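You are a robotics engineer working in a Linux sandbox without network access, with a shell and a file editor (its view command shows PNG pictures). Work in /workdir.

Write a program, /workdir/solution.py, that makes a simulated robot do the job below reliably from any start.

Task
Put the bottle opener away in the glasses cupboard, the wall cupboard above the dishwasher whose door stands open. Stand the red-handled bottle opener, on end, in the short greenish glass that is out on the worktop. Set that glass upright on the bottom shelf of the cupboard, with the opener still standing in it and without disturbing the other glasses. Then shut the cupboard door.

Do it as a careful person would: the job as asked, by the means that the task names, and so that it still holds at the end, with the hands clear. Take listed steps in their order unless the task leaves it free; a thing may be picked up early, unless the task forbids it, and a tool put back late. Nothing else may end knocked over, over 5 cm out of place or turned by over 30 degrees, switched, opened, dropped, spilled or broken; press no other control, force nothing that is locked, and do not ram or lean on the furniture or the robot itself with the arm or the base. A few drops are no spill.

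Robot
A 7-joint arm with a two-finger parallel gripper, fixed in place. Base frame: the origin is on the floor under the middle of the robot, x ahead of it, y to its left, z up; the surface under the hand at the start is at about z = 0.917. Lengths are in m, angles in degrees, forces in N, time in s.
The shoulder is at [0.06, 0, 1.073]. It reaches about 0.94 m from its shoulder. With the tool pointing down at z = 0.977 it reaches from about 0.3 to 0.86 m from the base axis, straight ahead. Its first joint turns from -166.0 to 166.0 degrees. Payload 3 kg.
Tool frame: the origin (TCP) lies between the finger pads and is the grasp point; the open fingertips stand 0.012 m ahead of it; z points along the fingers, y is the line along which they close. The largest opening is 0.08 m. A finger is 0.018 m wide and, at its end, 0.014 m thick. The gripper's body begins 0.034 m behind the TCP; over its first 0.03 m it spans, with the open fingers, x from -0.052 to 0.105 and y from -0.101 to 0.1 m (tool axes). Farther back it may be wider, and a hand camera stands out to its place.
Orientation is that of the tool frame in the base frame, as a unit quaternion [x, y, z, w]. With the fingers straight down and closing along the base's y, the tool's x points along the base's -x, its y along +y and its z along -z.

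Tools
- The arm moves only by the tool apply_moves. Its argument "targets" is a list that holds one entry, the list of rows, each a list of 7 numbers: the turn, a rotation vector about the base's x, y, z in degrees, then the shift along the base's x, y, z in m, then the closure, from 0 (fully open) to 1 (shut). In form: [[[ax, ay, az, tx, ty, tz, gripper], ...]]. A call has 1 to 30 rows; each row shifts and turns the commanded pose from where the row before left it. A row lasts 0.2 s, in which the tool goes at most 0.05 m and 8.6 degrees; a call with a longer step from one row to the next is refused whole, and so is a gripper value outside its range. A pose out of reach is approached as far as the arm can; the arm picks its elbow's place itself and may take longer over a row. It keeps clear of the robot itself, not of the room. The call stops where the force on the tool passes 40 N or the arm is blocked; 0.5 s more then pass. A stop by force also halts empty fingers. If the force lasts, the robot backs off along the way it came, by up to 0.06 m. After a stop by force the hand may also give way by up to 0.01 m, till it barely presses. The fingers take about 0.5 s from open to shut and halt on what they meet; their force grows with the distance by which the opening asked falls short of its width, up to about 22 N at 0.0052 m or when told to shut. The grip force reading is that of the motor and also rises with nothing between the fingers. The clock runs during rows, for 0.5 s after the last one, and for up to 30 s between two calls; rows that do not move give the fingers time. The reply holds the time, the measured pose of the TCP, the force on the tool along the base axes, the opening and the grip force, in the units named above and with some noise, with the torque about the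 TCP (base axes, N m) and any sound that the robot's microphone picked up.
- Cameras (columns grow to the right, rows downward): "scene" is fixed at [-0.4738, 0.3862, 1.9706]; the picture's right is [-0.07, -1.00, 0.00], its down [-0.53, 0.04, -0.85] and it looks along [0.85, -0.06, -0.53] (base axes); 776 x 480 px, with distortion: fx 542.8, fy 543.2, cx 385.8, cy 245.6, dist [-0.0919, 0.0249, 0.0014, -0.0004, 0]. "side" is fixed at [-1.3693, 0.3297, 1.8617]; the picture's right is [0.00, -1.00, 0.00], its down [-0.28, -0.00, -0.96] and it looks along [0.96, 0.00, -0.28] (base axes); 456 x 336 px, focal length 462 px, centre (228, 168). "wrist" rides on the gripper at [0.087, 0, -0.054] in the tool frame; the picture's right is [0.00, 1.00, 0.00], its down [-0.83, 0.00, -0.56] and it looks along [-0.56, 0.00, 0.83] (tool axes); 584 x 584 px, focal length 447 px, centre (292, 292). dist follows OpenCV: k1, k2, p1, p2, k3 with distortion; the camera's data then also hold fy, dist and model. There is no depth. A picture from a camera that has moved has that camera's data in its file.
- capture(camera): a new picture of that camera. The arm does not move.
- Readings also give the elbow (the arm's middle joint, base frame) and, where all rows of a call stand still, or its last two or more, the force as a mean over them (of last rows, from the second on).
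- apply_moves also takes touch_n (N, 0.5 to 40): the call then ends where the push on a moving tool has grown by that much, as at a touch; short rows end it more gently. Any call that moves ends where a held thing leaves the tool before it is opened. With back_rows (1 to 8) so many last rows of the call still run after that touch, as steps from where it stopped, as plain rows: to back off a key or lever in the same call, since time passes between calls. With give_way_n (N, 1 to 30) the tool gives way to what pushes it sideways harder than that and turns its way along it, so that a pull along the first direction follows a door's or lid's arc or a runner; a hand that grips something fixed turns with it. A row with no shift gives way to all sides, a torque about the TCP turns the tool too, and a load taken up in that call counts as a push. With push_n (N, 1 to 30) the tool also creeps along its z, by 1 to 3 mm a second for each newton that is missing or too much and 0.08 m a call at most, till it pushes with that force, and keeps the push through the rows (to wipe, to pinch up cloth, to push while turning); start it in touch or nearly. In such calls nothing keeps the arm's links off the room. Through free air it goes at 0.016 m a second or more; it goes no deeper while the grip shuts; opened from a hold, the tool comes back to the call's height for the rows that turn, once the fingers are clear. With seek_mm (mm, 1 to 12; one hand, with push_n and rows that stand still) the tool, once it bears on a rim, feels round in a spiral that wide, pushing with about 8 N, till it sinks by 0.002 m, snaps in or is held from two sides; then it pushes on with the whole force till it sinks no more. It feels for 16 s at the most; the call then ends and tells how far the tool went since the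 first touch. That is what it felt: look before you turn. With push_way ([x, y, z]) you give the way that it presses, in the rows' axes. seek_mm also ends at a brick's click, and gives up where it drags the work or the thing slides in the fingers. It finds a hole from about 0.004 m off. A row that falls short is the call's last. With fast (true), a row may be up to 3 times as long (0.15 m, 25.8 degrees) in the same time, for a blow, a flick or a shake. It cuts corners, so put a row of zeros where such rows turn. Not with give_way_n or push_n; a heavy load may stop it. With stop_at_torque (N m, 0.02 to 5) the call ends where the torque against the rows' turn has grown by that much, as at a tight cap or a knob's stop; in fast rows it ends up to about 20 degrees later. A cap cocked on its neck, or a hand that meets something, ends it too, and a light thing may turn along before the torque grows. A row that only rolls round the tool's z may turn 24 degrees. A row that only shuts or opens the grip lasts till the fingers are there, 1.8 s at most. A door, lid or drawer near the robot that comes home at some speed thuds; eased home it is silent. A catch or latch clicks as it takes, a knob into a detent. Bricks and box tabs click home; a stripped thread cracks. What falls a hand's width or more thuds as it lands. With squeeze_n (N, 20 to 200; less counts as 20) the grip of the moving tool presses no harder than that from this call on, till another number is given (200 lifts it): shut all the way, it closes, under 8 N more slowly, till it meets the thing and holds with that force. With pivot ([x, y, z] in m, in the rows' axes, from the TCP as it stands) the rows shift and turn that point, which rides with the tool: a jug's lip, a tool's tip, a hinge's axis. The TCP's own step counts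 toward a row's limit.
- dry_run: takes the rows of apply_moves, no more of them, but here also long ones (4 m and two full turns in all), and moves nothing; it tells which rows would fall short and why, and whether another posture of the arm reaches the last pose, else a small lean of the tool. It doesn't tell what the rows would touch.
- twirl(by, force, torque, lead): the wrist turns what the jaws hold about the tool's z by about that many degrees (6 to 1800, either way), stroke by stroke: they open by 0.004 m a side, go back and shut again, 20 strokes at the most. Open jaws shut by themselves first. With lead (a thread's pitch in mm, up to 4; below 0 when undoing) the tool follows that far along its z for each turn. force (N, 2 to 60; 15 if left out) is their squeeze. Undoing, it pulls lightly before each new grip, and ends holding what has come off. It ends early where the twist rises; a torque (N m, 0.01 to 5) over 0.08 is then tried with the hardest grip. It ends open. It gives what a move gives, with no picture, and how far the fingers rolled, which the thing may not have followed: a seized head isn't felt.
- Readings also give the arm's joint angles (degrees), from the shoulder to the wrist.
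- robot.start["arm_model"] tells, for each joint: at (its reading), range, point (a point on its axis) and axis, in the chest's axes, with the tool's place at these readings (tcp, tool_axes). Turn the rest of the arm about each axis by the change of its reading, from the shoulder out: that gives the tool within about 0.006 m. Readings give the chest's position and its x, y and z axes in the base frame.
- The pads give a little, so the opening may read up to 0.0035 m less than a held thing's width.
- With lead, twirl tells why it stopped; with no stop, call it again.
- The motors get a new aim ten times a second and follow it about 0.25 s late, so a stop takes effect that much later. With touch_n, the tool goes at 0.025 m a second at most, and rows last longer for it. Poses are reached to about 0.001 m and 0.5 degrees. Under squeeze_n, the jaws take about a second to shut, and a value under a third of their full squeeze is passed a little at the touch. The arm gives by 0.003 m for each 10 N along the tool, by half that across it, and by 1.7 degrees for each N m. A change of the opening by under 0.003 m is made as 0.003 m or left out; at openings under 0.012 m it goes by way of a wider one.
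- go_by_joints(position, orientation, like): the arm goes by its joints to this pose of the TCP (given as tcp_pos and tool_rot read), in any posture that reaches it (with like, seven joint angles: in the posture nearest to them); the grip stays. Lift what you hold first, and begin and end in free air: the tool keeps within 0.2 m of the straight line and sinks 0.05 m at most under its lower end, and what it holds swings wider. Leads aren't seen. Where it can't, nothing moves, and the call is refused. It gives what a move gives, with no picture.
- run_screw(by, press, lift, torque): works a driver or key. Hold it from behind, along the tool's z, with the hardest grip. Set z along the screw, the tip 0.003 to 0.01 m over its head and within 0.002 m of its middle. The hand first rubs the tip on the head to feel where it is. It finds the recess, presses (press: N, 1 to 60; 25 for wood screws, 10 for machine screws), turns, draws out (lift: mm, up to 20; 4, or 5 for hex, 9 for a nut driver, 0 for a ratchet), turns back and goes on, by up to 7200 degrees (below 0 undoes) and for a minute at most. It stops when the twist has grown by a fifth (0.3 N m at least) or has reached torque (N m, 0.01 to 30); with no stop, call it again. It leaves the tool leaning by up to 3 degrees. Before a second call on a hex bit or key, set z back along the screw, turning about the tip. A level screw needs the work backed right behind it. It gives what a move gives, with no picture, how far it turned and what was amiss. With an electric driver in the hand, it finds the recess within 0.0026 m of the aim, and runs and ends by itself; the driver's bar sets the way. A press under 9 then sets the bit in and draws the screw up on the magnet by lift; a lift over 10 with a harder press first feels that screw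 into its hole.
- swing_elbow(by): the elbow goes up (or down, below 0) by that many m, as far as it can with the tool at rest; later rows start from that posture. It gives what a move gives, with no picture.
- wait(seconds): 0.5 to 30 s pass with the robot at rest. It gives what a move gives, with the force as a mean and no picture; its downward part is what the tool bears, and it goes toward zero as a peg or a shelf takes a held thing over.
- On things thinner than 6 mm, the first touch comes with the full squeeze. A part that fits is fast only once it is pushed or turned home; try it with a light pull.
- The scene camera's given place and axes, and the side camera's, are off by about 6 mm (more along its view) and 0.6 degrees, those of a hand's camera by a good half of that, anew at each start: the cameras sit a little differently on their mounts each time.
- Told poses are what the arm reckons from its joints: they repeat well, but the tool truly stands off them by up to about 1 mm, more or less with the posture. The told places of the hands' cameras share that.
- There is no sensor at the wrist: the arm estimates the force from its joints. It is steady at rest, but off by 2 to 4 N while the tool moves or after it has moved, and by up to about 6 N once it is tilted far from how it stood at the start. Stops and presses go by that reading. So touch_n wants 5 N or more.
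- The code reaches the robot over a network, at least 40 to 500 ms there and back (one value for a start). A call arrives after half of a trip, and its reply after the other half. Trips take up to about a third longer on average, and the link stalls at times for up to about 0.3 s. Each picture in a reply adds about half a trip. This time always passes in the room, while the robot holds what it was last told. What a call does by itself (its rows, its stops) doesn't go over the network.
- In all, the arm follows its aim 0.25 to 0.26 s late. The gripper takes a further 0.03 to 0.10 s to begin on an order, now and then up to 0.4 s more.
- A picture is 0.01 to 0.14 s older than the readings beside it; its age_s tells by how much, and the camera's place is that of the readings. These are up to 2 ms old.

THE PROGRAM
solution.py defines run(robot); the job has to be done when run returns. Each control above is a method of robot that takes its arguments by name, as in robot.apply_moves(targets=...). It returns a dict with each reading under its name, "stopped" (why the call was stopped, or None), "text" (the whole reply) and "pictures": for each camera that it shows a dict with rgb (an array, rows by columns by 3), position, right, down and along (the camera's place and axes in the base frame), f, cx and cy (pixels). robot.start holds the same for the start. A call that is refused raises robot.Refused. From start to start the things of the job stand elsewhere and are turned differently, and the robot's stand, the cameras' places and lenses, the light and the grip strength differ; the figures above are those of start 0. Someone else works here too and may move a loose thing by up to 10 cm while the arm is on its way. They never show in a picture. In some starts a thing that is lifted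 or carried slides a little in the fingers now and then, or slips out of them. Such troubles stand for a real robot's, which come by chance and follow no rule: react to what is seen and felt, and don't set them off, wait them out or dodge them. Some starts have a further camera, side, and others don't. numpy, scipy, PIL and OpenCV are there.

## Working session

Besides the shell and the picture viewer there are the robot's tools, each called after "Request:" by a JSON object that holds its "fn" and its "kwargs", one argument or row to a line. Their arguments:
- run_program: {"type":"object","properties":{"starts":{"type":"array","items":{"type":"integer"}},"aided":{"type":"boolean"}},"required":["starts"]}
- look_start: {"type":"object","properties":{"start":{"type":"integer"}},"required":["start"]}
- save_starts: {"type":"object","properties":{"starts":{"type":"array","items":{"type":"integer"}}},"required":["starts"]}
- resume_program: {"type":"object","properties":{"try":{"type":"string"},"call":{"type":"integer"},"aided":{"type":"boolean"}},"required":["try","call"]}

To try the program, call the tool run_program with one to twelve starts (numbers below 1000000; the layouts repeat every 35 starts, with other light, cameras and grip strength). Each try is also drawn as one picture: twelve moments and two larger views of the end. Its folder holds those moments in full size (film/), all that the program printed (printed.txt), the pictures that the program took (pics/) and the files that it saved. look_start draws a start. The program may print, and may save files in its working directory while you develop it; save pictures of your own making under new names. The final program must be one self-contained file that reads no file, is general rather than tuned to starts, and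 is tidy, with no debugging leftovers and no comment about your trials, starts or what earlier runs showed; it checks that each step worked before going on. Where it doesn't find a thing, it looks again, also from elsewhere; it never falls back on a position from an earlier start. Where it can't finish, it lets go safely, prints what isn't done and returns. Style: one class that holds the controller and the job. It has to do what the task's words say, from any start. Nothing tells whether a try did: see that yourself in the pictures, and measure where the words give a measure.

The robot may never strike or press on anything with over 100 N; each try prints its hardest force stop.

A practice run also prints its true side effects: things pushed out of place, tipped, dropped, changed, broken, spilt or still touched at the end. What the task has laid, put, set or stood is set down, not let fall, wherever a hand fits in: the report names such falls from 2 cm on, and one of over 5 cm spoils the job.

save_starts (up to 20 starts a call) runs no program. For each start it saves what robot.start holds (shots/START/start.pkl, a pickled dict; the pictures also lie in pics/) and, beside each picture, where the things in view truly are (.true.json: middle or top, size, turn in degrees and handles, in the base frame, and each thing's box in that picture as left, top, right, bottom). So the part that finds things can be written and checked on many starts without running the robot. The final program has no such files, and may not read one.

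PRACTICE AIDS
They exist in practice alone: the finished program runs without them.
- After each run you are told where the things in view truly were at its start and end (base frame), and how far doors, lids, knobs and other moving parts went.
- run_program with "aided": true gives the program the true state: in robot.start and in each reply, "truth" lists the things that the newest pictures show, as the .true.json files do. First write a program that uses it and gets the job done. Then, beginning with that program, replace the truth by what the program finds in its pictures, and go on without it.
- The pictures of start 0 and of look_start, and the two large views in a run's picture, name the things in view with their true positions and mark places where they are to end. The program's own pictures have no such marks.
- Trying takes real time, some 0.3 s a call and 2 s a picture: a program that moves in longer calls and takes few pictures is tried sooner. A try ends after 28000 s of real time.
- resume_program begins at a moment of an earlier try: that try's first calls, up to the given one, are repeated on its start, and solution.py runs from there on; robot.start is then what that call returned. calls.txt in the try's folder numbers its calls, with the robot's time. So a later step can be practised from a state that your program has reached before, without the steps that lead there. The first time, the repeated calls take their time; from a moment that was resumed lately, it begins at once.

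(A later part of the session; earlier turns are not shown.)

```bash
cd /workdir && cat src/30_fine.py src/45_find.py
```

```text
def shades(picture):
    """How light and how wood-coloured each pixel is, in steps of a clear contrast."""
    rgb = smooth(picture, 0.8)
    red, green = rgb[..., 0], rgb[..., 1]
    return {"light": np.log(rgb.mean(-1) + 12) / 0.5, "wood": (red - green) / (red + green + 40) / 0.08}


def edge_score(picture, edges, poses):
    """How well the picture shows the edges, for each of the poses that they might have."""
    images, total = shades(picture), 0.0
    for a, b, side, shade in edges:
        line = np.linspace(a, b, 20)
        points = np.vstack([line, line[10] + 0.002 * np.array(side)])
        pixels = project(picture, points @ np.swapaxes(poses[:, :3, :3], 1, 2) + poses[:, None, :3, 3])
        normal = unit(pixels[:, 11] - pixels[:, 10])[:, ::-1] * (1, -1)
        normal *= np.sign(((pixels[:, -1] - pixels[:, 10]) * normal).sum(1, keepdims=True))
        for width in (1.2, 2.5, 5):
            more, less = (sample(images[shade], pixels[:, :-1] + way * normal[:, None], np.nan)
                          for way in (width, -width))
            total += np.nan_to_num(np.tanh(more - less)).mean(1) / 3
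    return total


def search(score, spans, count):
    """Where within the spans about zero a score of many places at once is greatest."""
    best, spans = np.zeros(len(spans)), np.array(spans, float)
    for _ in range(3):
        tries = best + grid(*np.linspace(-spans, spans, count).T).T
        scores = score(*tries.T)
        best, spans, count = tries[scores.argmax()], spans * 3 / (count - 1), 9
    return best, scores.max()


def find_rims(picture, middle, span, radius, contrast):
    """Level, bright rings within a span of a point, best first, as (score, place)."""
    size = max(int(picture["f"] * 0.004 / np.linalg.norm(picture["position"] - middle)), 2)
    disc = cv2.getStructuringElement(cv2.MORPH_ELLIPSE, (2 * size + 1,) * 2)
    ridges = np.tanh(cv2.morphologyEx(shades(picture)["light"], cv2.MORPH_TOPHAT, disc) / contrast)
    steps = np.arange(-span - 0.045, span + 0.045, 0.001)
    plane = middle + place(steps[:, None], steps, 0)
    off = np.abs(np.hypot(*np.mgrid[-45:46, -45:46]) / 1000 - radius)
    on, beside = off < 0.001, (off > 0.004) & (off < 0.008)
    scores = cv2.filter2D(sample(ridges, project(picture, plane)), -1,
                          on / on.sum() - beside / beside.sum())[45:-45, 45:-45]
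    plane, rims = plane[45:-45, 45:-45], []
    for _ in range(10):
        best = np.unravel_index(scores.argmax(), scores.shape)
        rims.append((scores[best], plane[best]))
        scores[np.linalg.norm(plane - plane[best], axis=-1) < 2 * radius - 0.005] = -1
    return rims


def red_patches(picture):
    """The outlines of the largest red patches."""
    red, green, blue = np.moveaxis(smooth(picture, 1.0), -1, 0)
    excess, near = red - green, np.ones((7, 7))
    mask = (excess > 0.3 * (red + green) + 6) & (green - blue < 0.3 * excess)
    mask &= excess > cv2.dilate(excess, near) / 2
    mask = cv2.morphologyEx(np.uint8(mask), cv2.MORPH_CLOSE, near)
    outlines = cv2.findContours(mask, cv2.RETR_EXTERNAL, cv2.CHAIN_APPROX_SIMPLE)[0]
    return [outline[:, 0] for outline in sorted(outlines, key=cv2.contourArea, reverse=True)[:4]
            if cv2.contourArea(outline) > 150]


def filled(picture, pixels):
    mask = np.zeros(picture["rgb"].shape[:2], np.uint8)
    return cv2.fillConvexPoly(mask, cv2.convexHull(np.int32(pixels * 16)), 1, shift=4)


def handle_match(picture, patch, middle, way):
    """The overlap of a filled patch with the opener's handle, if that points along the way."""
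    across = unit(np.cross(way, (0.3, 0.5, 0.8)))
    circle = heading(np.arange(0, 360, 20.0))[:, :2] @ (across, np.cross(way, across))
    points = np.vstack([middle + along * way + radius * circle for along, radius in HANDLE])
    handle = filled(picture, project(picture, points))
    return cv2.countNonZero(handle & patch) / max(cv2.countNonZero(handle | patch), 1)


def find_lying_opener(picture):
    """The best match for the opener on the worktop, its middle and the way to its head."""
    best = (0.0, None, None)
    for outline in red_patches(picture):
        rays = pixel_rays(picture, outline) @ camera_pose(picture)[:3, :3].T
        if rays[:, 2].max() > -0.1:
            continue
        points = picture["position"] + rays * (OPENER_AXIS - picture["position"][2]) / rays[:, 2:]
        (x, y), (length, width), angle = cv2.minAreaRect(np.float32(points[:, :2]))
        if not 0.05 < max(length, width) < 0.2:
            continue
        patch = filled(picture, outline)
        for head in angle + 90 * (width > length) + np.array([0, 180]):
            start = (*((x, y) - 0.022 * heading(head)[:2]), head)
            found, match = climb(lambda v: handle_match(picture, patch, place(*v[:2], OPENER_AXIS),
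                                                        heading(v[2])), start, (0.004, 0.004, 4), 4)
            middle, way = place(*found[:2], OPENER_AXIS), heading(found[2])
            ring = middle + OPENER_RING * way - 0.007 * UP
            match += min(find_rims(picture, ring, 0.006, RING_RADIUS, 0.6)[0][0], 0.4) / 2
            if match > best[0]:
                best = (match, middle, way)
    return best


def find_standing_opener(picture, foot):
    """The best match for the opener in a glass with its foot there, and the azimuth of its lean."""
    def match(patch, lean, tilt, off):
        way = -unit(UP + np.tan(np.radians(tilt)) * heading(lean))
        at_rim = foot + GLASS_HEIGHT * UP + min(abs(off), 0.027) * heading(lean)
        middle = at_rim - way * ((GLASS_HEIGHT - GLASS_FLOOR) / way[2] + OPENER_TIP)
        return handle_match(picture, patch, middle, way) * (abs(tilt) < 42)

    best = (0.0, None)
    for outline in red_patches(picture):
        patch = filled(picture, outline)
        start = max(grid(range(0, 360, 15), (14, 24, 34), [0.023]).T, key=lambda v: match(patch, *v))
        found, score = climb(lambda v: match(patch, *v), start, (8, 5, 0.003), 2)
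        if score > best[0]:
            best = (score, found[0])
    return best


def find_held_opener(picture, middle, way):
    """The same as for a lying opener, for one between the fingers, in the tool frame."""
    def pose(x, z, angle):
        return middle + (x, 0, z), Rotation.from_euler("y", angle, degrees=True).apply(way)

    def match(patch, x, z, angle):
        change = np.hypot(x, z) / 0.5 + abs(angle) / 1000
        return handle_match(picture, patch, *pose(x, z, angle)) - change

    best = (0.0, None, None)
    for outline, angle in product(red_patches(picture), (0, 20, 45, 70)):
        patch = filled(picture, outline)
        found, score = climb(lambda v: match(patch, *v), (0, 0, angle), (0.003, 0.003, 6), 3)
        if score > best[0]:
            best = (score, *pose(*found))
    return best

    def calibrate_camera(self):
        """Correct the hand camera's told place by where it sees the open fingers."""
        picture = self.robot.start["pictures"]["wrist"]
        for _ in range(3):
            seen = seen_from(self.camera, picture)
            off, score = search(lambda *v: edge_score(seen, PAD_EDGES, shifted(np.eye(4), place(*v))),
                                (0.015,) * 3, 25)
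            if score > 2.4:
                self.camera = shifted(self.camera, -off)
                return
            self.set_fingers(0, 0, 0)
            picture = self.picture()
        raise Setback("the hand camera does not show the fingers")

    def find_kitchen_roughly(self):
        """Fit the furniture to the pictures of all cameras, to a few centimetres."""
        pictures, shots = self.robot.start["pictures"], []
        for _ in range(4):
            shots += [self.shot(picture) for picture in pictures.values()]
            (*stand, door), score = fit_kitchen(shots)
            if score > 0.18:
                self.base = flat_pose(*stand)
                self.note_door(door, 8)
                return
            self.glide(self.tool @ flat_pose(0, 0, 35))
            pictures = {name: self.robot.capture(camera=name)["pictures"][name] for name in pictures}
        raise Setback("the cupboard is not to be seen")

    def survey(self):
        """Fit the kitchen to a few millimetres, and find the door and the glasses on the shelf."""
        pictures = []
        for distance in (0.38, 0.3, 0.45):
            pictures += [self.look_at((0.03, -0.46, 1.38), distance, (28, 22, 34), (0, 10, 20, 30)),
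                         self.look_at(place(*LOOKOUTS[0], WORKTOP), distance + 0.04, (75, 60))]

            def errors(x, y, yaw):
                return flat_pose(x, y - 0.45, yaw) @ flat_pose(0, 0.45, 0)

            error, score = search(
                lambda *v: sum(edge_score(p, KITCHEN_EDGES, errors(*v)) for p in pictures),
                (0.06, 0.06, 6), 27)
            mend = np.linalg.inv(errors(*error))
            sides = sum(edge_score(p, KITCHEN_EDGES[1:3], errors(*error)[None])[0] for p in pictures)
            if score > 2 and sides > 0.3:
                break
        else:
            raise Setback("the cupboard's edges are not to be seen")
        self.base, self.margin = mend @ self.base, 0.03
        self.find_door()
        picture = self.look_at((0.1, -0.38, 1.45), 0.3, (30, 24, 36), (0, 10, 20, 30))
        rims = find_rims(picture, place(0.15, -0.3, SHELF + TUMBLER_HEIGHT), 0.27, TUMBLER_RADIUS, 0.3)
        self.tumblers = [rim for score, rim in rims if score > 0.27 and 0.045 < rim[0] < 0.26]

    def guess_door(self):
        """Find the door's angle to some degrees in the scene camera's picture."""
        picture = self.robot.capture(camera="scene")["pictures"]["scene"]
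        evidence = [ray_evidence(*self.shot(picture), 10000)]
        stand = *self.base[:2, 3], azimuth_of(self.base[:3, 0])
        self.note_door(max(range(0, 106, 2), key=lambda door: agreement(evidence, *stand, door)), 8)

    def find_door(self):
        """Measure the door's angle by a slanting look at its edges."""
        for distance in (0.33, 0.42, 0.26):
            if self.door > 40:
                edges, dips, azimuths, play = DOOR_FROM_INSIDE, (24, 34, 14), np.arange(130, 185, 10), 0.012
            else:
                edges, dips, azimuths, play = DOOR_FROM_OUTSIDE, (0, 15, -15), np.arange(-32, -15, 8), 0.002
            corner = apply(door_pose(self.door), (0, -0.5, 1.43))
            picture = self.look_at(corner, distance, dips, azimuths - self.door)
            angles = np.arange(max(self.door - 15, -3), self.door + 15, 0.25)
            scores = np.max([edge_score(picture, edges, door_pose(angles) @ flat_pose(0, slide, 0))
                             for slide in np.linspace(-play, play, 13)], 0)
            if scores.max() > 0.8:
                self.note_door(angles[cv2.GaussianBlur(scores, (0, 0), 2).argmax()], 2)
                return
            self.guess_door()
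        raise Setback("the cupboard door is not to be seen")

    def see_glass(self, picture, near, span):
        """Tell whether the glass stands within a span of a spot; note it, and the opener in it."""
        for score, rim in find_rims(picture, near + GLASS_HEIGHT * UP, span, GLASS_RADIUS - 0.001, 0.8):
            free = distances(rim - 0.03 * UP, FURNITURE_SOLIDS).min() > 0.02
            if score > (0.24 if span < 0.1 else 0.35) and free and rim[0] > -0.29 and rim[1] < 0.03:
                self.glass = rim - GLASS_HEIGHT * UP
                match, lean = (0, None) if self.grip else find_standing_opener(picture, self.glass)
                self.lean = lean if match > 0.7 else None
                return True
        return False

    def find_glass(self):
        for picture, spot in self.look_round(self.glass):
            if self.see_glass(picture, spot, 0.3):
                return
            self.glass = None
        raise Setback("the green glass is not to be seen standing on the worktop")

    def find_opener(self):
        near = self.opener[0] if self.opener else self.glass
        for picture, _ in self.look_round(near):
            match, *opener = find_lying_opener(picture)
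            if match > 0.87:
                self.opener = opener
                self.see_glass(picture, self.glass, 0.1)
                return
        raise Setback("the bottle opener is not to be seen lying on the worktop")

    def check_grip(self):
        """See how the opener sits between the fingers."""
        match, *grip = find_held_opener(seen_from(self.camera, self.picture()), *self.grip)
        if match < 0.6 or not 0.008 < self.state["width"] < 0.03:
            raise Setback("the opener is not held as it should be")

    def home_in(self, plan, find, what):
        """Go to a thing and look again, till it is where it was planned for; returns the poses."""
        for _ in range(4):
            number = self.go(*plan(), what)
            find()
            poses = [leg[0][number] for leg in plan()[0]]
            if alike(self.tool, poses[0], 0.02, 10):
                return poses
        raise Setback(f"{what} does not stay in its place")
```

```bash
cd /workdir && cat src/40_motion.py
```

```text
STAND = "stand the bottle opener in the green glass"
SHELVE = "set that glass on the bottom shelf"
SHUT = "shut the cupboard door"

Setback = RuntimeError  # a step did not go as planned


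class Job:
    """The controller and the job."""

    def __init__(self, robot):
        self.robot = robot
        self.state = robot.start
        self.rng = np.random.default_rng(1)
        self.limits = np.array(robot.start["arm_model"]["range"]) + (5, -5)
        self.limits[3, 0] = 36  # the elbow is straight a little beyond this
        self.closure = 0.0
        self.margin = 0.07  # kept from everything on free moves
        self.base = np.eye(4)
        self.camera = np.linalg.inv(self.tool) @ camera_pose(robot.start["pictures"]["wrist"])
        self.door = None  # its angle
        self.doubt = np.inf  # how far off that may be
        self.fan = []  # the door as solids, at the angles that it may have
        self.clicked = False  # whether the door's catch has been heard
        self.tumblers = None
        self.glass = None  # the middle of its foot
        self.lean = None  # the azimuth to which the opener leans in the glass
        self.opener = None  # its middle and the way to its head, as it lies
        self.grip = None  # the same in the tool frame, while it is held
        self.carry = None  # the tool's poses from the worktop to the shelf, while the glass is held
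        self.retreat = None  # the posture to go back to, once the arm has met something
        self.undone = [STAND, SHELVE, SHUT]

    # ---- What the arm is like and what is in its way

    @property
    def posture(self):
        return np.array(self.state["joint angles"], float)

    @property
    def tool(self):
        pose = shifted(np.eye(4), self.state["tcp_pos"])
        pose[:3, :3] = Rotation.from_quat(self.state["tool_rot"]).as_matrix()
        return self.base @ pose

    @property
    def hand(self):
        """Balls round the fingers and the opener in them."""
        balls = finger_balls(self.state["width"])
        if self.grip:
            balls += [(*(self.grip[0] + along * self.grip[1]), r) for along, r in OPENER_BALLS]
        return balls

    def room(self, *left_out):
        """All solids but the named ones; "inside" is the space in the cupboard."""
        parts = {"door": self.fan,
                 "inside": boxes([((SHELF_FRONT, 0.3, SHELF_RIGHT, 0, SHELF, 2.0), MIXED)]),
                 "tumblers": [cylinder(foot, TUMBLER_RADIUS, SHELF, SHELF + TUMBLER_HEIGHT)
                              for foot in self.tumblers or []]}
        if self.glass is None:
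            parts["glass"] = boxes([((-0.3, 0.3, -0.65, 0.0, WORKTOP, 1.06), MIXED)])
        else:
            level = self.glass[2]
            parts["glass"] = [cylinder(self.glass, GLASS_RADIUS, level, level + GLASS_HEIGHT)]
            if self.lean is not None:
                butt = self.glass + 0.038 * heading(self.lean)
                parts["glass"].append(cylinder(butt, 0.028, level + GLASS_HEIGHT, level + 0.15))
        if self.opener:
            pose = flat_pose(*self.opener[0][:2], azimuth_of(self.opener[1]))
            parts["opener"] = boxes([((-0.022, OPENER_TIP, -0.02, 0.02, WORKTOP, 0.933), MIXED)], pose)
        solids = FURNITURE_SOLIDS + boxes(ROBOT_STAND, self.base)
        return solids + [row for name in parts if name not in left_out for row in parts[name]]

    def note_door(self, angle, doubt):
        """Note that the door stands within a doubt of an angle, though not where the arm is."""
        self.door, self.doubt = angle, doubt
        leaves = [boxes(DOOR_PARTS, door_pose(a)) for a in angle + doubt * np.linspace(-1, 1, 5)]
        self.fan = [row for leaf in leaves if self.clearance(self.posture, leaf, [])[0] > 0 for row in leaf]

    def gaps(self, postures, solids, extra):
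        """The gaps of the arm, with extra balls on the tool, to each of the solids and to itself."""
        balls = LINK_BALLS[:-1] + (LINK_BALLS[-1] + extra,)
        link = np.repeat(np.arange(len(balls)), [len(group) for group in balls])
        middles, radii = place_balls(link_frames(self.base, postures), balls)
        gaps = [(distances(middles[:, link > 0], solids) - radii[link > 0, None]).min(1)]
        for far, near in ((link == 6, link < 4), ((link == 4) | (link == 5), link == 0)):
            apart = np.linalg.norm(middles[:, far, None] - middles[:, None, near], axis=-1)
            gaps.append((apart - radii[far, None] - radii[near]).min((1, 2)) - 0.01)
        return np.column_stack(gaps)

    def clearance(self, postures, solids, extra):
        return self.gaps(postures, solids, extra).min(1)

    def guard(self, ends, solids, extra, margin, slope=0.0):
        """A test of which postures keep a margin to each solid and to singularities.

        Where one of the end postures has less, that will do too, plus a slope per degree from it.
        """
        def spare(postures):
            return np.c_[self.gaps(postures, solids, extra),
                         2 * agility(link_frames(self.base, postures)) - 0.024]

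        def safe(postures):
            need = at_ends + slope * self.travel(postures[:, None], ends)[..., None]
            return (spare(postures) > np.minimum(need.min(1), margin)).all(1)

        at_ends = spare(ends) - 0.004
        return safe

    def strain(self, postures, gap):
        """A cost for being near things, the joints' ends or a singularity, and for a low elbow."""
        frames = link_frames(self.base, postures)
        spare = np.minimum(postures - self.limits[:, 0], self.limits[:, 1] - postures)
        return (np.where(gap > 0.004, (0.025 / np.maximum(gap, 0.004)) ** 2, np.inf)
                + ((np.maximum(18 - spare, 0) / 10) ** 2).sum(1)
                + (0.025 / agility(frames)) ** 2 + 0.6 * frames[:, 3, 2, 2] ** 2)

    def crowding(self, x, y, *left_out):
        """A cost for putting something down at places near other things."""
        solids = self.room(*left_out)[len(FURNITURE):]
        return 100 * np.maximum(0.2 - distances(place(x, y, WORKTOP + 0.05), solids).min(1), 0)

    def solve(self, postures, goals, hold="pose", rounds=8):
        """Postures near the given ones that reach the goals, and which of them do.

        What is held to is the whole "pose", the place and the "tilt", or the "place" alone.
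        """
        held = np.arange(6) < {"pose": 6, "tilt": 5, "place": 3}[hold]
        for done in range(rounds + 1):
            frames = link_frames(self.base, postures)
            tool = frames[:, -1]
            if hold == "pose":
                turn = turn_between(tool, goals)
            else:
                turn = np.cross((tool[:, :3, :3] @ goals[..., 2, :3, None])[..., 0], UP)
            error = np.c_[goals[..., :3, 3] - tool[:, :3, 3], turn * LEVER] * held
            if done == rounds:
                return postures, np.linalg.norm(error, axis=1) < 0.001
            rates = jacobian(frames) * held
            normal = np.swapaxes(rates, 1, 2) @ rates + 1e-4 * np.eye(6)
            step = np.degrees(rates @ np.linalg.solve(normal, error[..., None]))[..., 0]
            step /= np.maximum(np.abs(step).max(1, keepdims=True) / 35, 1)
            postures = np.clip(postures + step, *self.limits.T)

    def carry_on(self, postures, goals):
        """The same as solve, by the straight way that the tool takes under apply_moves."""
        starts = link_frames(self.base, postures)[:, -1]
        for share in (0.25, 0.5, 0.75):
            postures = self.solve(postures, between(starts, goals, share), rounds=1)[0]
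        return self.solve(postures, goals, rounds=4)

    def track(self, poses):
        """The postures in which the arm would now follow its tool through closely set poses."""
        postures = [self.posture]
        for pose in poses:
            postures.append(self.solve(postures[-1][None], pose, rounds=3)[0][0])
        return np.array(postures)

    def postures_for(self, goals, hold="pose", count=6000):
        """Many postures for the goals, each with the number of its goal."""
        which = np.arange(count) % len(goals)
        seeds = self.rng.uniform(*self.limits.T, (count, 7))
        near = self.rng.random(count) < 0.5
        seeds[near, :4] = self.posture[:4] + self.rng.normal(0, 20, (near.sum(), 4))
        postures, reached = self.solve(seeds, goals[which], hold, 25)
        return postures[reached], which[reached]

    def travel(self, a, b):
        return np.linalg.norm((a - b) * JOINT_WEIGHT, axis=-1)

    def choose(self, legs, costs, what):
        """The best postures from which to run through the legs, and the goal of each.

        A leg is (poses, solids, extra balls), with one pose for each of the costs.
        """
        first, which = self.postures_for(legs[0][0])
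        postures, cost = first, costs[which] + self.travel(first, self.posture) / 40 + 20 * ~plain(first)
        for poses, solids, extra in legs:
            before = postures
            if len(before):
                postures, reached = self.carry_on(before, poses[which])
                cost = cost + self.strain(postures, self.clearance(postures, solids, extra))
                cost += (self.travel(before, postures) / 30) ** 2
                keep = reached & np.isfinite(cost)
                first, postures, which, cost = first[keep], postures[keep], which[keep], cost[keep]
        if not len(first):
            raise Setback(f"the arm cannot reach {what}")
        best = np.argsort(cost)[:8]
        best = best[cost[best] < cost[best[0]] + 3]
        return first[best], which[best]

    def trace(self, postures, which, cost, stations, hold, stride):
        """Smooth paths of postures through the stations, with the goal and the cost of each.

        A station is (poses, gap): one pose for each goal, and a function that gives the
        clearance of postures there. The turns that are left free are searched by random drift,
        with about a stride of joint travel at most from one station to the next.
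        """
        count = 1200
        paths, drift = postures[:, None], np.zeros_like(postures)
        for poses, gap in stations:  # a run without drift tells which beginnings may end well
            postures = self.solve(postures, poses[which], hold, 3)[0]
        cost = cost + np.minimum(self.strain(postures, gap(postures)), 15) / 2
        for poses, gap in stations:
            alive = np.argsort(cost)[:np.isfinite(cost).sum()]
            if not len(alive):
                break
            pick = alive[(self.rng.random(count) ** 2 * len(alive)).astype(int)]
            paths, which, cost = paths[pick], which[pick], cost[pick]
            drift = 0.7 * drift[pick] + self.rng.normal(0, stride / 9, (count, 7)) / JOINT_WEIGHT
            drifted, found = self.solve(paths[:, -1] + drift, poses[which], hold)
            postures, reached = self.carry_on(paths[:, -1], link_frames(self.base, drifted)[:, -1])
            step = self.travel(postures, paths[:, -1])
            cost = cost + self.strain(postures, gap(postures)) / 2 + (1.6 * step / stride) ** 2
            cost[~found | ~reached | (step > stride)] = np.inf
            paths = np.concatenate([paths, postures[:, None]], 1)
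        alive = np.isfinite(cost)
        if not alive.any():
            raise Setback("the arm finds no way through")
        return paths[alive], which[alive], cost[alive]

    def route(self, goals):
        """A clear way by straight joint moves to one of the postures, and which one that is.

        Where it can, it keeps to plain postures but for a leeway round its ends.
        """
        ends = np.vstack([self.posture, goals])
        safe = self.guard(ends, self.room(), self.hand, self.margin, 0.0005)

        def clear(a, b):
            line = np.linspace(a, b, int(self.travel(a, b) / 2.5) + 2)
            near = self.travel(line[:, None], ends).min(1) < leeway
            return (near | plain(line)).all() and safe(line).all()

        for leeway in (25, np.inf):
            for number, goal in enumerate(goals):
                if clear(ends[0], goal):
                    return [goal], number
            ways = [self.grow_trees(ends, clear) for _ in range(3)]
            ways = [self.shorten(way, clear) for way in ways if way]
            if ways:
                way = min(ways, key=lambda w: self.travel(np.array(w[1:]), np.array(w[:-1])).sum())
                return way[1:], int(self.travel(goals, way[-1]).argmin())
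        raise Setback("the arm finds no clear way")

    def grow_trees(self, ends, clear):
        """RRT-Connect from the first of the ends to any of the others."""
        trees = [[[ends[0]]], [[goal] for goal in ends[1:]]]  # a node is its way from the root

        def extend(tree, target):
            way = tree[self.travel(np.array([w[-1] for w in tree]), target).argmin()]
            share = min(1, 30 / (self.travel(way[-1], target) + 1e-9))
            step = way[-1] + (target - way[-1]) * share
            if not clear(way[-1], step):
                return None, False
            tree.append(way + [step])
            return tree[-1], share == 1

        for turn in range(1500):
            centre = ends[0] + (ends[1] - ends[0]) * self.rng.random()
            target = np.clip(self.rng.normal(centre, 30 + turn / 10), *self.limits.T)
            way, other, joined = extend(trees[turn % 2], target)[0], True, False
            while way and other and not joined:
                other, joined = extend(trees[1 - turn % 2], way[-1])
            if joined:
                return (way + other[-2::-1])[::-1 if turn % 2 else 1]
        return None

    def shorten(self, way, clear):
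        for _ in range(40):
            if len(way) < 3:
                break
            i, j = sorted(self.rng.choice(len(way) - 1, 2, replace=False))
            a, b = (way[k] + (way[k + 1] - way[k]) * self.rng.random() for k in (i, j))
            if clear(a, b):
                way = way[:i + 1] + [a, b] + way[j + 1:]
        kept, i = way[:1], 0
        while i < len(way) - 1:
            i = next(j for j in range(len(way) - 1, i, -1) if j == i + 1 or clear(way[i], way[j]))
            kept.append(way[i])
        return kept

    # ---- Moving

    def command(self, name, **arguments):
        """Give an order; returns why it was stopped, or the robot's refusal."""
        before = self.posture
        try:
            self.state = getattr(self.robot, name)(**arguments)
        except self.robot.Refused as refusal:
            return refusal
        self.clicked |= "click" in str(self.state.get("heard"))
        if re.search("leant on|was blocked|passed its limit", self.state["text"]):
            self.retreat = before if self.retreat is None else self.retreat
            raise Setback("the arm has met something")
        if "left the tool" in self.state["text"]:
            raise Setback("what was held has slipped out")
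        return self.state["stopped"]

    def steps_through(self, poses, pace):
        """The tool's pose before and after each row that takes it through the poses."""
        steps = [self.tool]
        for pose in poses:
            shift = np.linalg.norm(pose[:3, 3] - steps[-1][:3, 3])
            turn = np.degrees(np.linalg.norm(turn_between(steps[-1], pose)))
            count = int(max(shift / pace, turn / min(pace * 400, 6))) + 1
            steps.extend(between(steps[-1], pose, np.arange(1, count + 1) / count))
        return np.array(steps)

    def has_room(self, steps, gap=0.0):
        """Up to which of the steps the arm keeps a gap to the room, or the one that it has now."""
        safe = self.guard(self.posture[None], self.room("inside", "glass", "opener"), [], gap)
        return np.cumprod(safe(self.track(steps[1:]))) > 0

    def sweep(self, poses, pace, touch=None):
        """Take the tool through the poses; with touch, tells whether it met something."""
        steps = self.steps_through(poses, pace)
        if not self.has_room(steps, -0.02 if touch else 0.0).all():
            raise Setback("there is no room for the arm")
        steps = np.linalg.inv(self.base) @ steps
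        rows = np.c_[np.degrees(turn_between(steps[:-1], steps[1:])), np.diff(steps[:, :3, 3], axis=0),
                     np.full(len(steps) - 1, self.closure)]
        options = {"touch_n": touch} if touch else {}
        for part in np.array_split(rows, (len(rows) + 29) // 30):
            stopped = self.command("apply_moves", targets=[part.tolist()], **options)
            if stopped and (not touch or isinstance(stopped, self.robot.Refused)):
                raise Setback(f"the move was stopped: {stopped}")
            if stopped:
                return True
        return False

    def glide(self, goal, pace=0.015, touch=None):
        return self.sweep([goal], pace, touch)

    def jump(self, posture):
        """Go to a posture by the joints; tells whether the robot has done so."""
        pose = link_frames(np.eye(4), posture)[0, -1]
        return not self.command("go_by_joints", position=pose[:3, 3].tolist(), like=posture.tolist(),
                                orientation=Rotation.from_matrix(pose[:3, :3]).as_quat().tolist())

    def follow(self, way):
        """Go through the postures in short moves: by rows, or by the joints where rows stray.

        It ends early where neither is safe, or where the arm has come far off the way.
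        """
        for goal in way:
            start = self.posture
            pieces = int(np.abs((goal - start) * JOINT_WEIGHT).max() / 30) + 1
            for posture in np.linspace(start, goal, pieces + 1)[1:]:
                line = np.linspace(self.posture, posture, 9)
                poses = link_frames(self.base, line[1:])[:, -1]
                by_rows, safe = self.track(poses), self.guard(line[::8], self.room(), self.hand, 0.012)
                rows_do = safe(by_rows).all()
                by_joints = not rows_do or self.travel(by_rows[-1], posture) > 3
                if not (by_joints and plain(posture)[0] and safe(line).all() and self.jump(posture)):
                    if not rows_do:
                        return
                    self.sweep(poses, 0.04)
                if self.travel(self.posture, posture) > 25:
                    return

    def reach(self, postures):
        """Go by a clear way to one of the postures, or as near as the arm will; returns its number."""
        for _ in range(4):
            way, number = self.route(postures)
            self.follow(way)
            if alike(self.tool, link_frames(self.base, postures[number])[0, -1], 0.015, 4):
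                return number
        raise Setback("the arm does not get to where it should")

    def go(self, legs, costs, what):
        """Go to the beginning of the best set of legs; returns its number."""
        postures, which = self.choose(legs, costs, what)
        return which[self.reach(postures)]

    def creep(self, goal):
        """Glide slowly to a pose, where nothing should be in the way."""
        for _ in range(3):
            if not self.glide(goal, 0.004, touch=7):
                return
        raise Setback("something is in the hand's way")

    def set_fingers(self, *closures):
        """Take the fingers through the closures, a row for each; returns their opening."""
        self.closure = closures[-1]
        self.command("apply_moves", targets=[[[0] * 6 + [float(c)] for c in closures]])
        return self.state["width"]

    def set_down(self, pose, beyond):
        """Lower what is held till it rests; tells whether it does so at about that pose."""
        height = np.inf
        while self.glide(shifted(pose, -beyond * UP), 0.003, touch=6):
            before, height = height, self.tool[2, 3] - pose[2, 3]
            if height < 0.004 or before - height < 0.003:
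                return height < 0.018
        return False

    def release(self):
        """Open the fingers, slowly at first."""
        held = 1 - self.state["width"] / 0.08
        if self.set_fingers(*np.maximum(held - np.array([0, 0.05, 0.1, 0.2, 0.4, 1, 1]), 0)) < 0.075:
            raise Setback("the fingers do not open")
        self.grip = self.carry = None

    def draw_back(self, distance, rise):
        """Take the hand back from where its fingers point, and up, as far as there is room."""
        goal = shifted(self.tool, rise * UP - distance * self.tool[:3, 2] * (1, 1, 0))
        steps = self.steps_through([goal], 0.01)
        self.glide(steps[self.has_room(steps, 0.012)][-1], 0.01)

    # ---- Looking

    def shot(self, picture):
        """A picture with the balls of the arm as it stands, in the base frame."""
        frames = link_frames(np.eye(4), self.posture)
        middles, radii = place_balls(frames, LINK_BALLS[:-1] + (LINK_BALLS[-1] + self.hand,))
        return picture, (middles[0], radii + 0.005)

    def picture(self):
        """A picture of the hand camera, with the camera's place in the kitchen."""
        picture = self.robot.capture(camera="wrist")["pictures"]["wrist"]
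        return seen_from(self.tool @ self.camera, picture)

    def look_at(self, point, distance, dips, azimuths=range(0, 360, 15)):
        """A picture of a point from about that far, looking down by one of the dips."""
        azimuth, dip, roll, scale = grid(azimuths, dips, range(0, 360, 30), (1, 0.85, 1.2))
        views = aim(point, azimuth, dip) @ flat_pose(0, 0, roll)
        views = shifted(views, -views[:, :3, 2] * (distance * scale)[:, None])
        self.go([(views @ np.linalg.inv(self.camera), self.room(), self.hand)],
                np.abs(dip - dips[0]) / 10 + (scale != 1), "a place to look from")
        return self.picture()

    def look_round(self, near):
        """Pictures of the worktop with the spot that each shows, first where a thing last was."""
        spots = [place(x, y, WORKTOP) for x, y in LOOKOUTS]
        if near is not None:
            yield self.picture(), near
            self.draw_back(0.04, np.clip(1.1 - self.tool[2, 3], 0, 0.12))
            spots.insert(0, near)
        for dips, spot in product(((75, 60), (50, 40)), spots):
            try:
                picture = self.look_at(spot, 0.36, dips)
            except Setback:
                if self.retreat is not None or self.state["stopped"]:
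                    raise
            else:
                yield picture, spot
```

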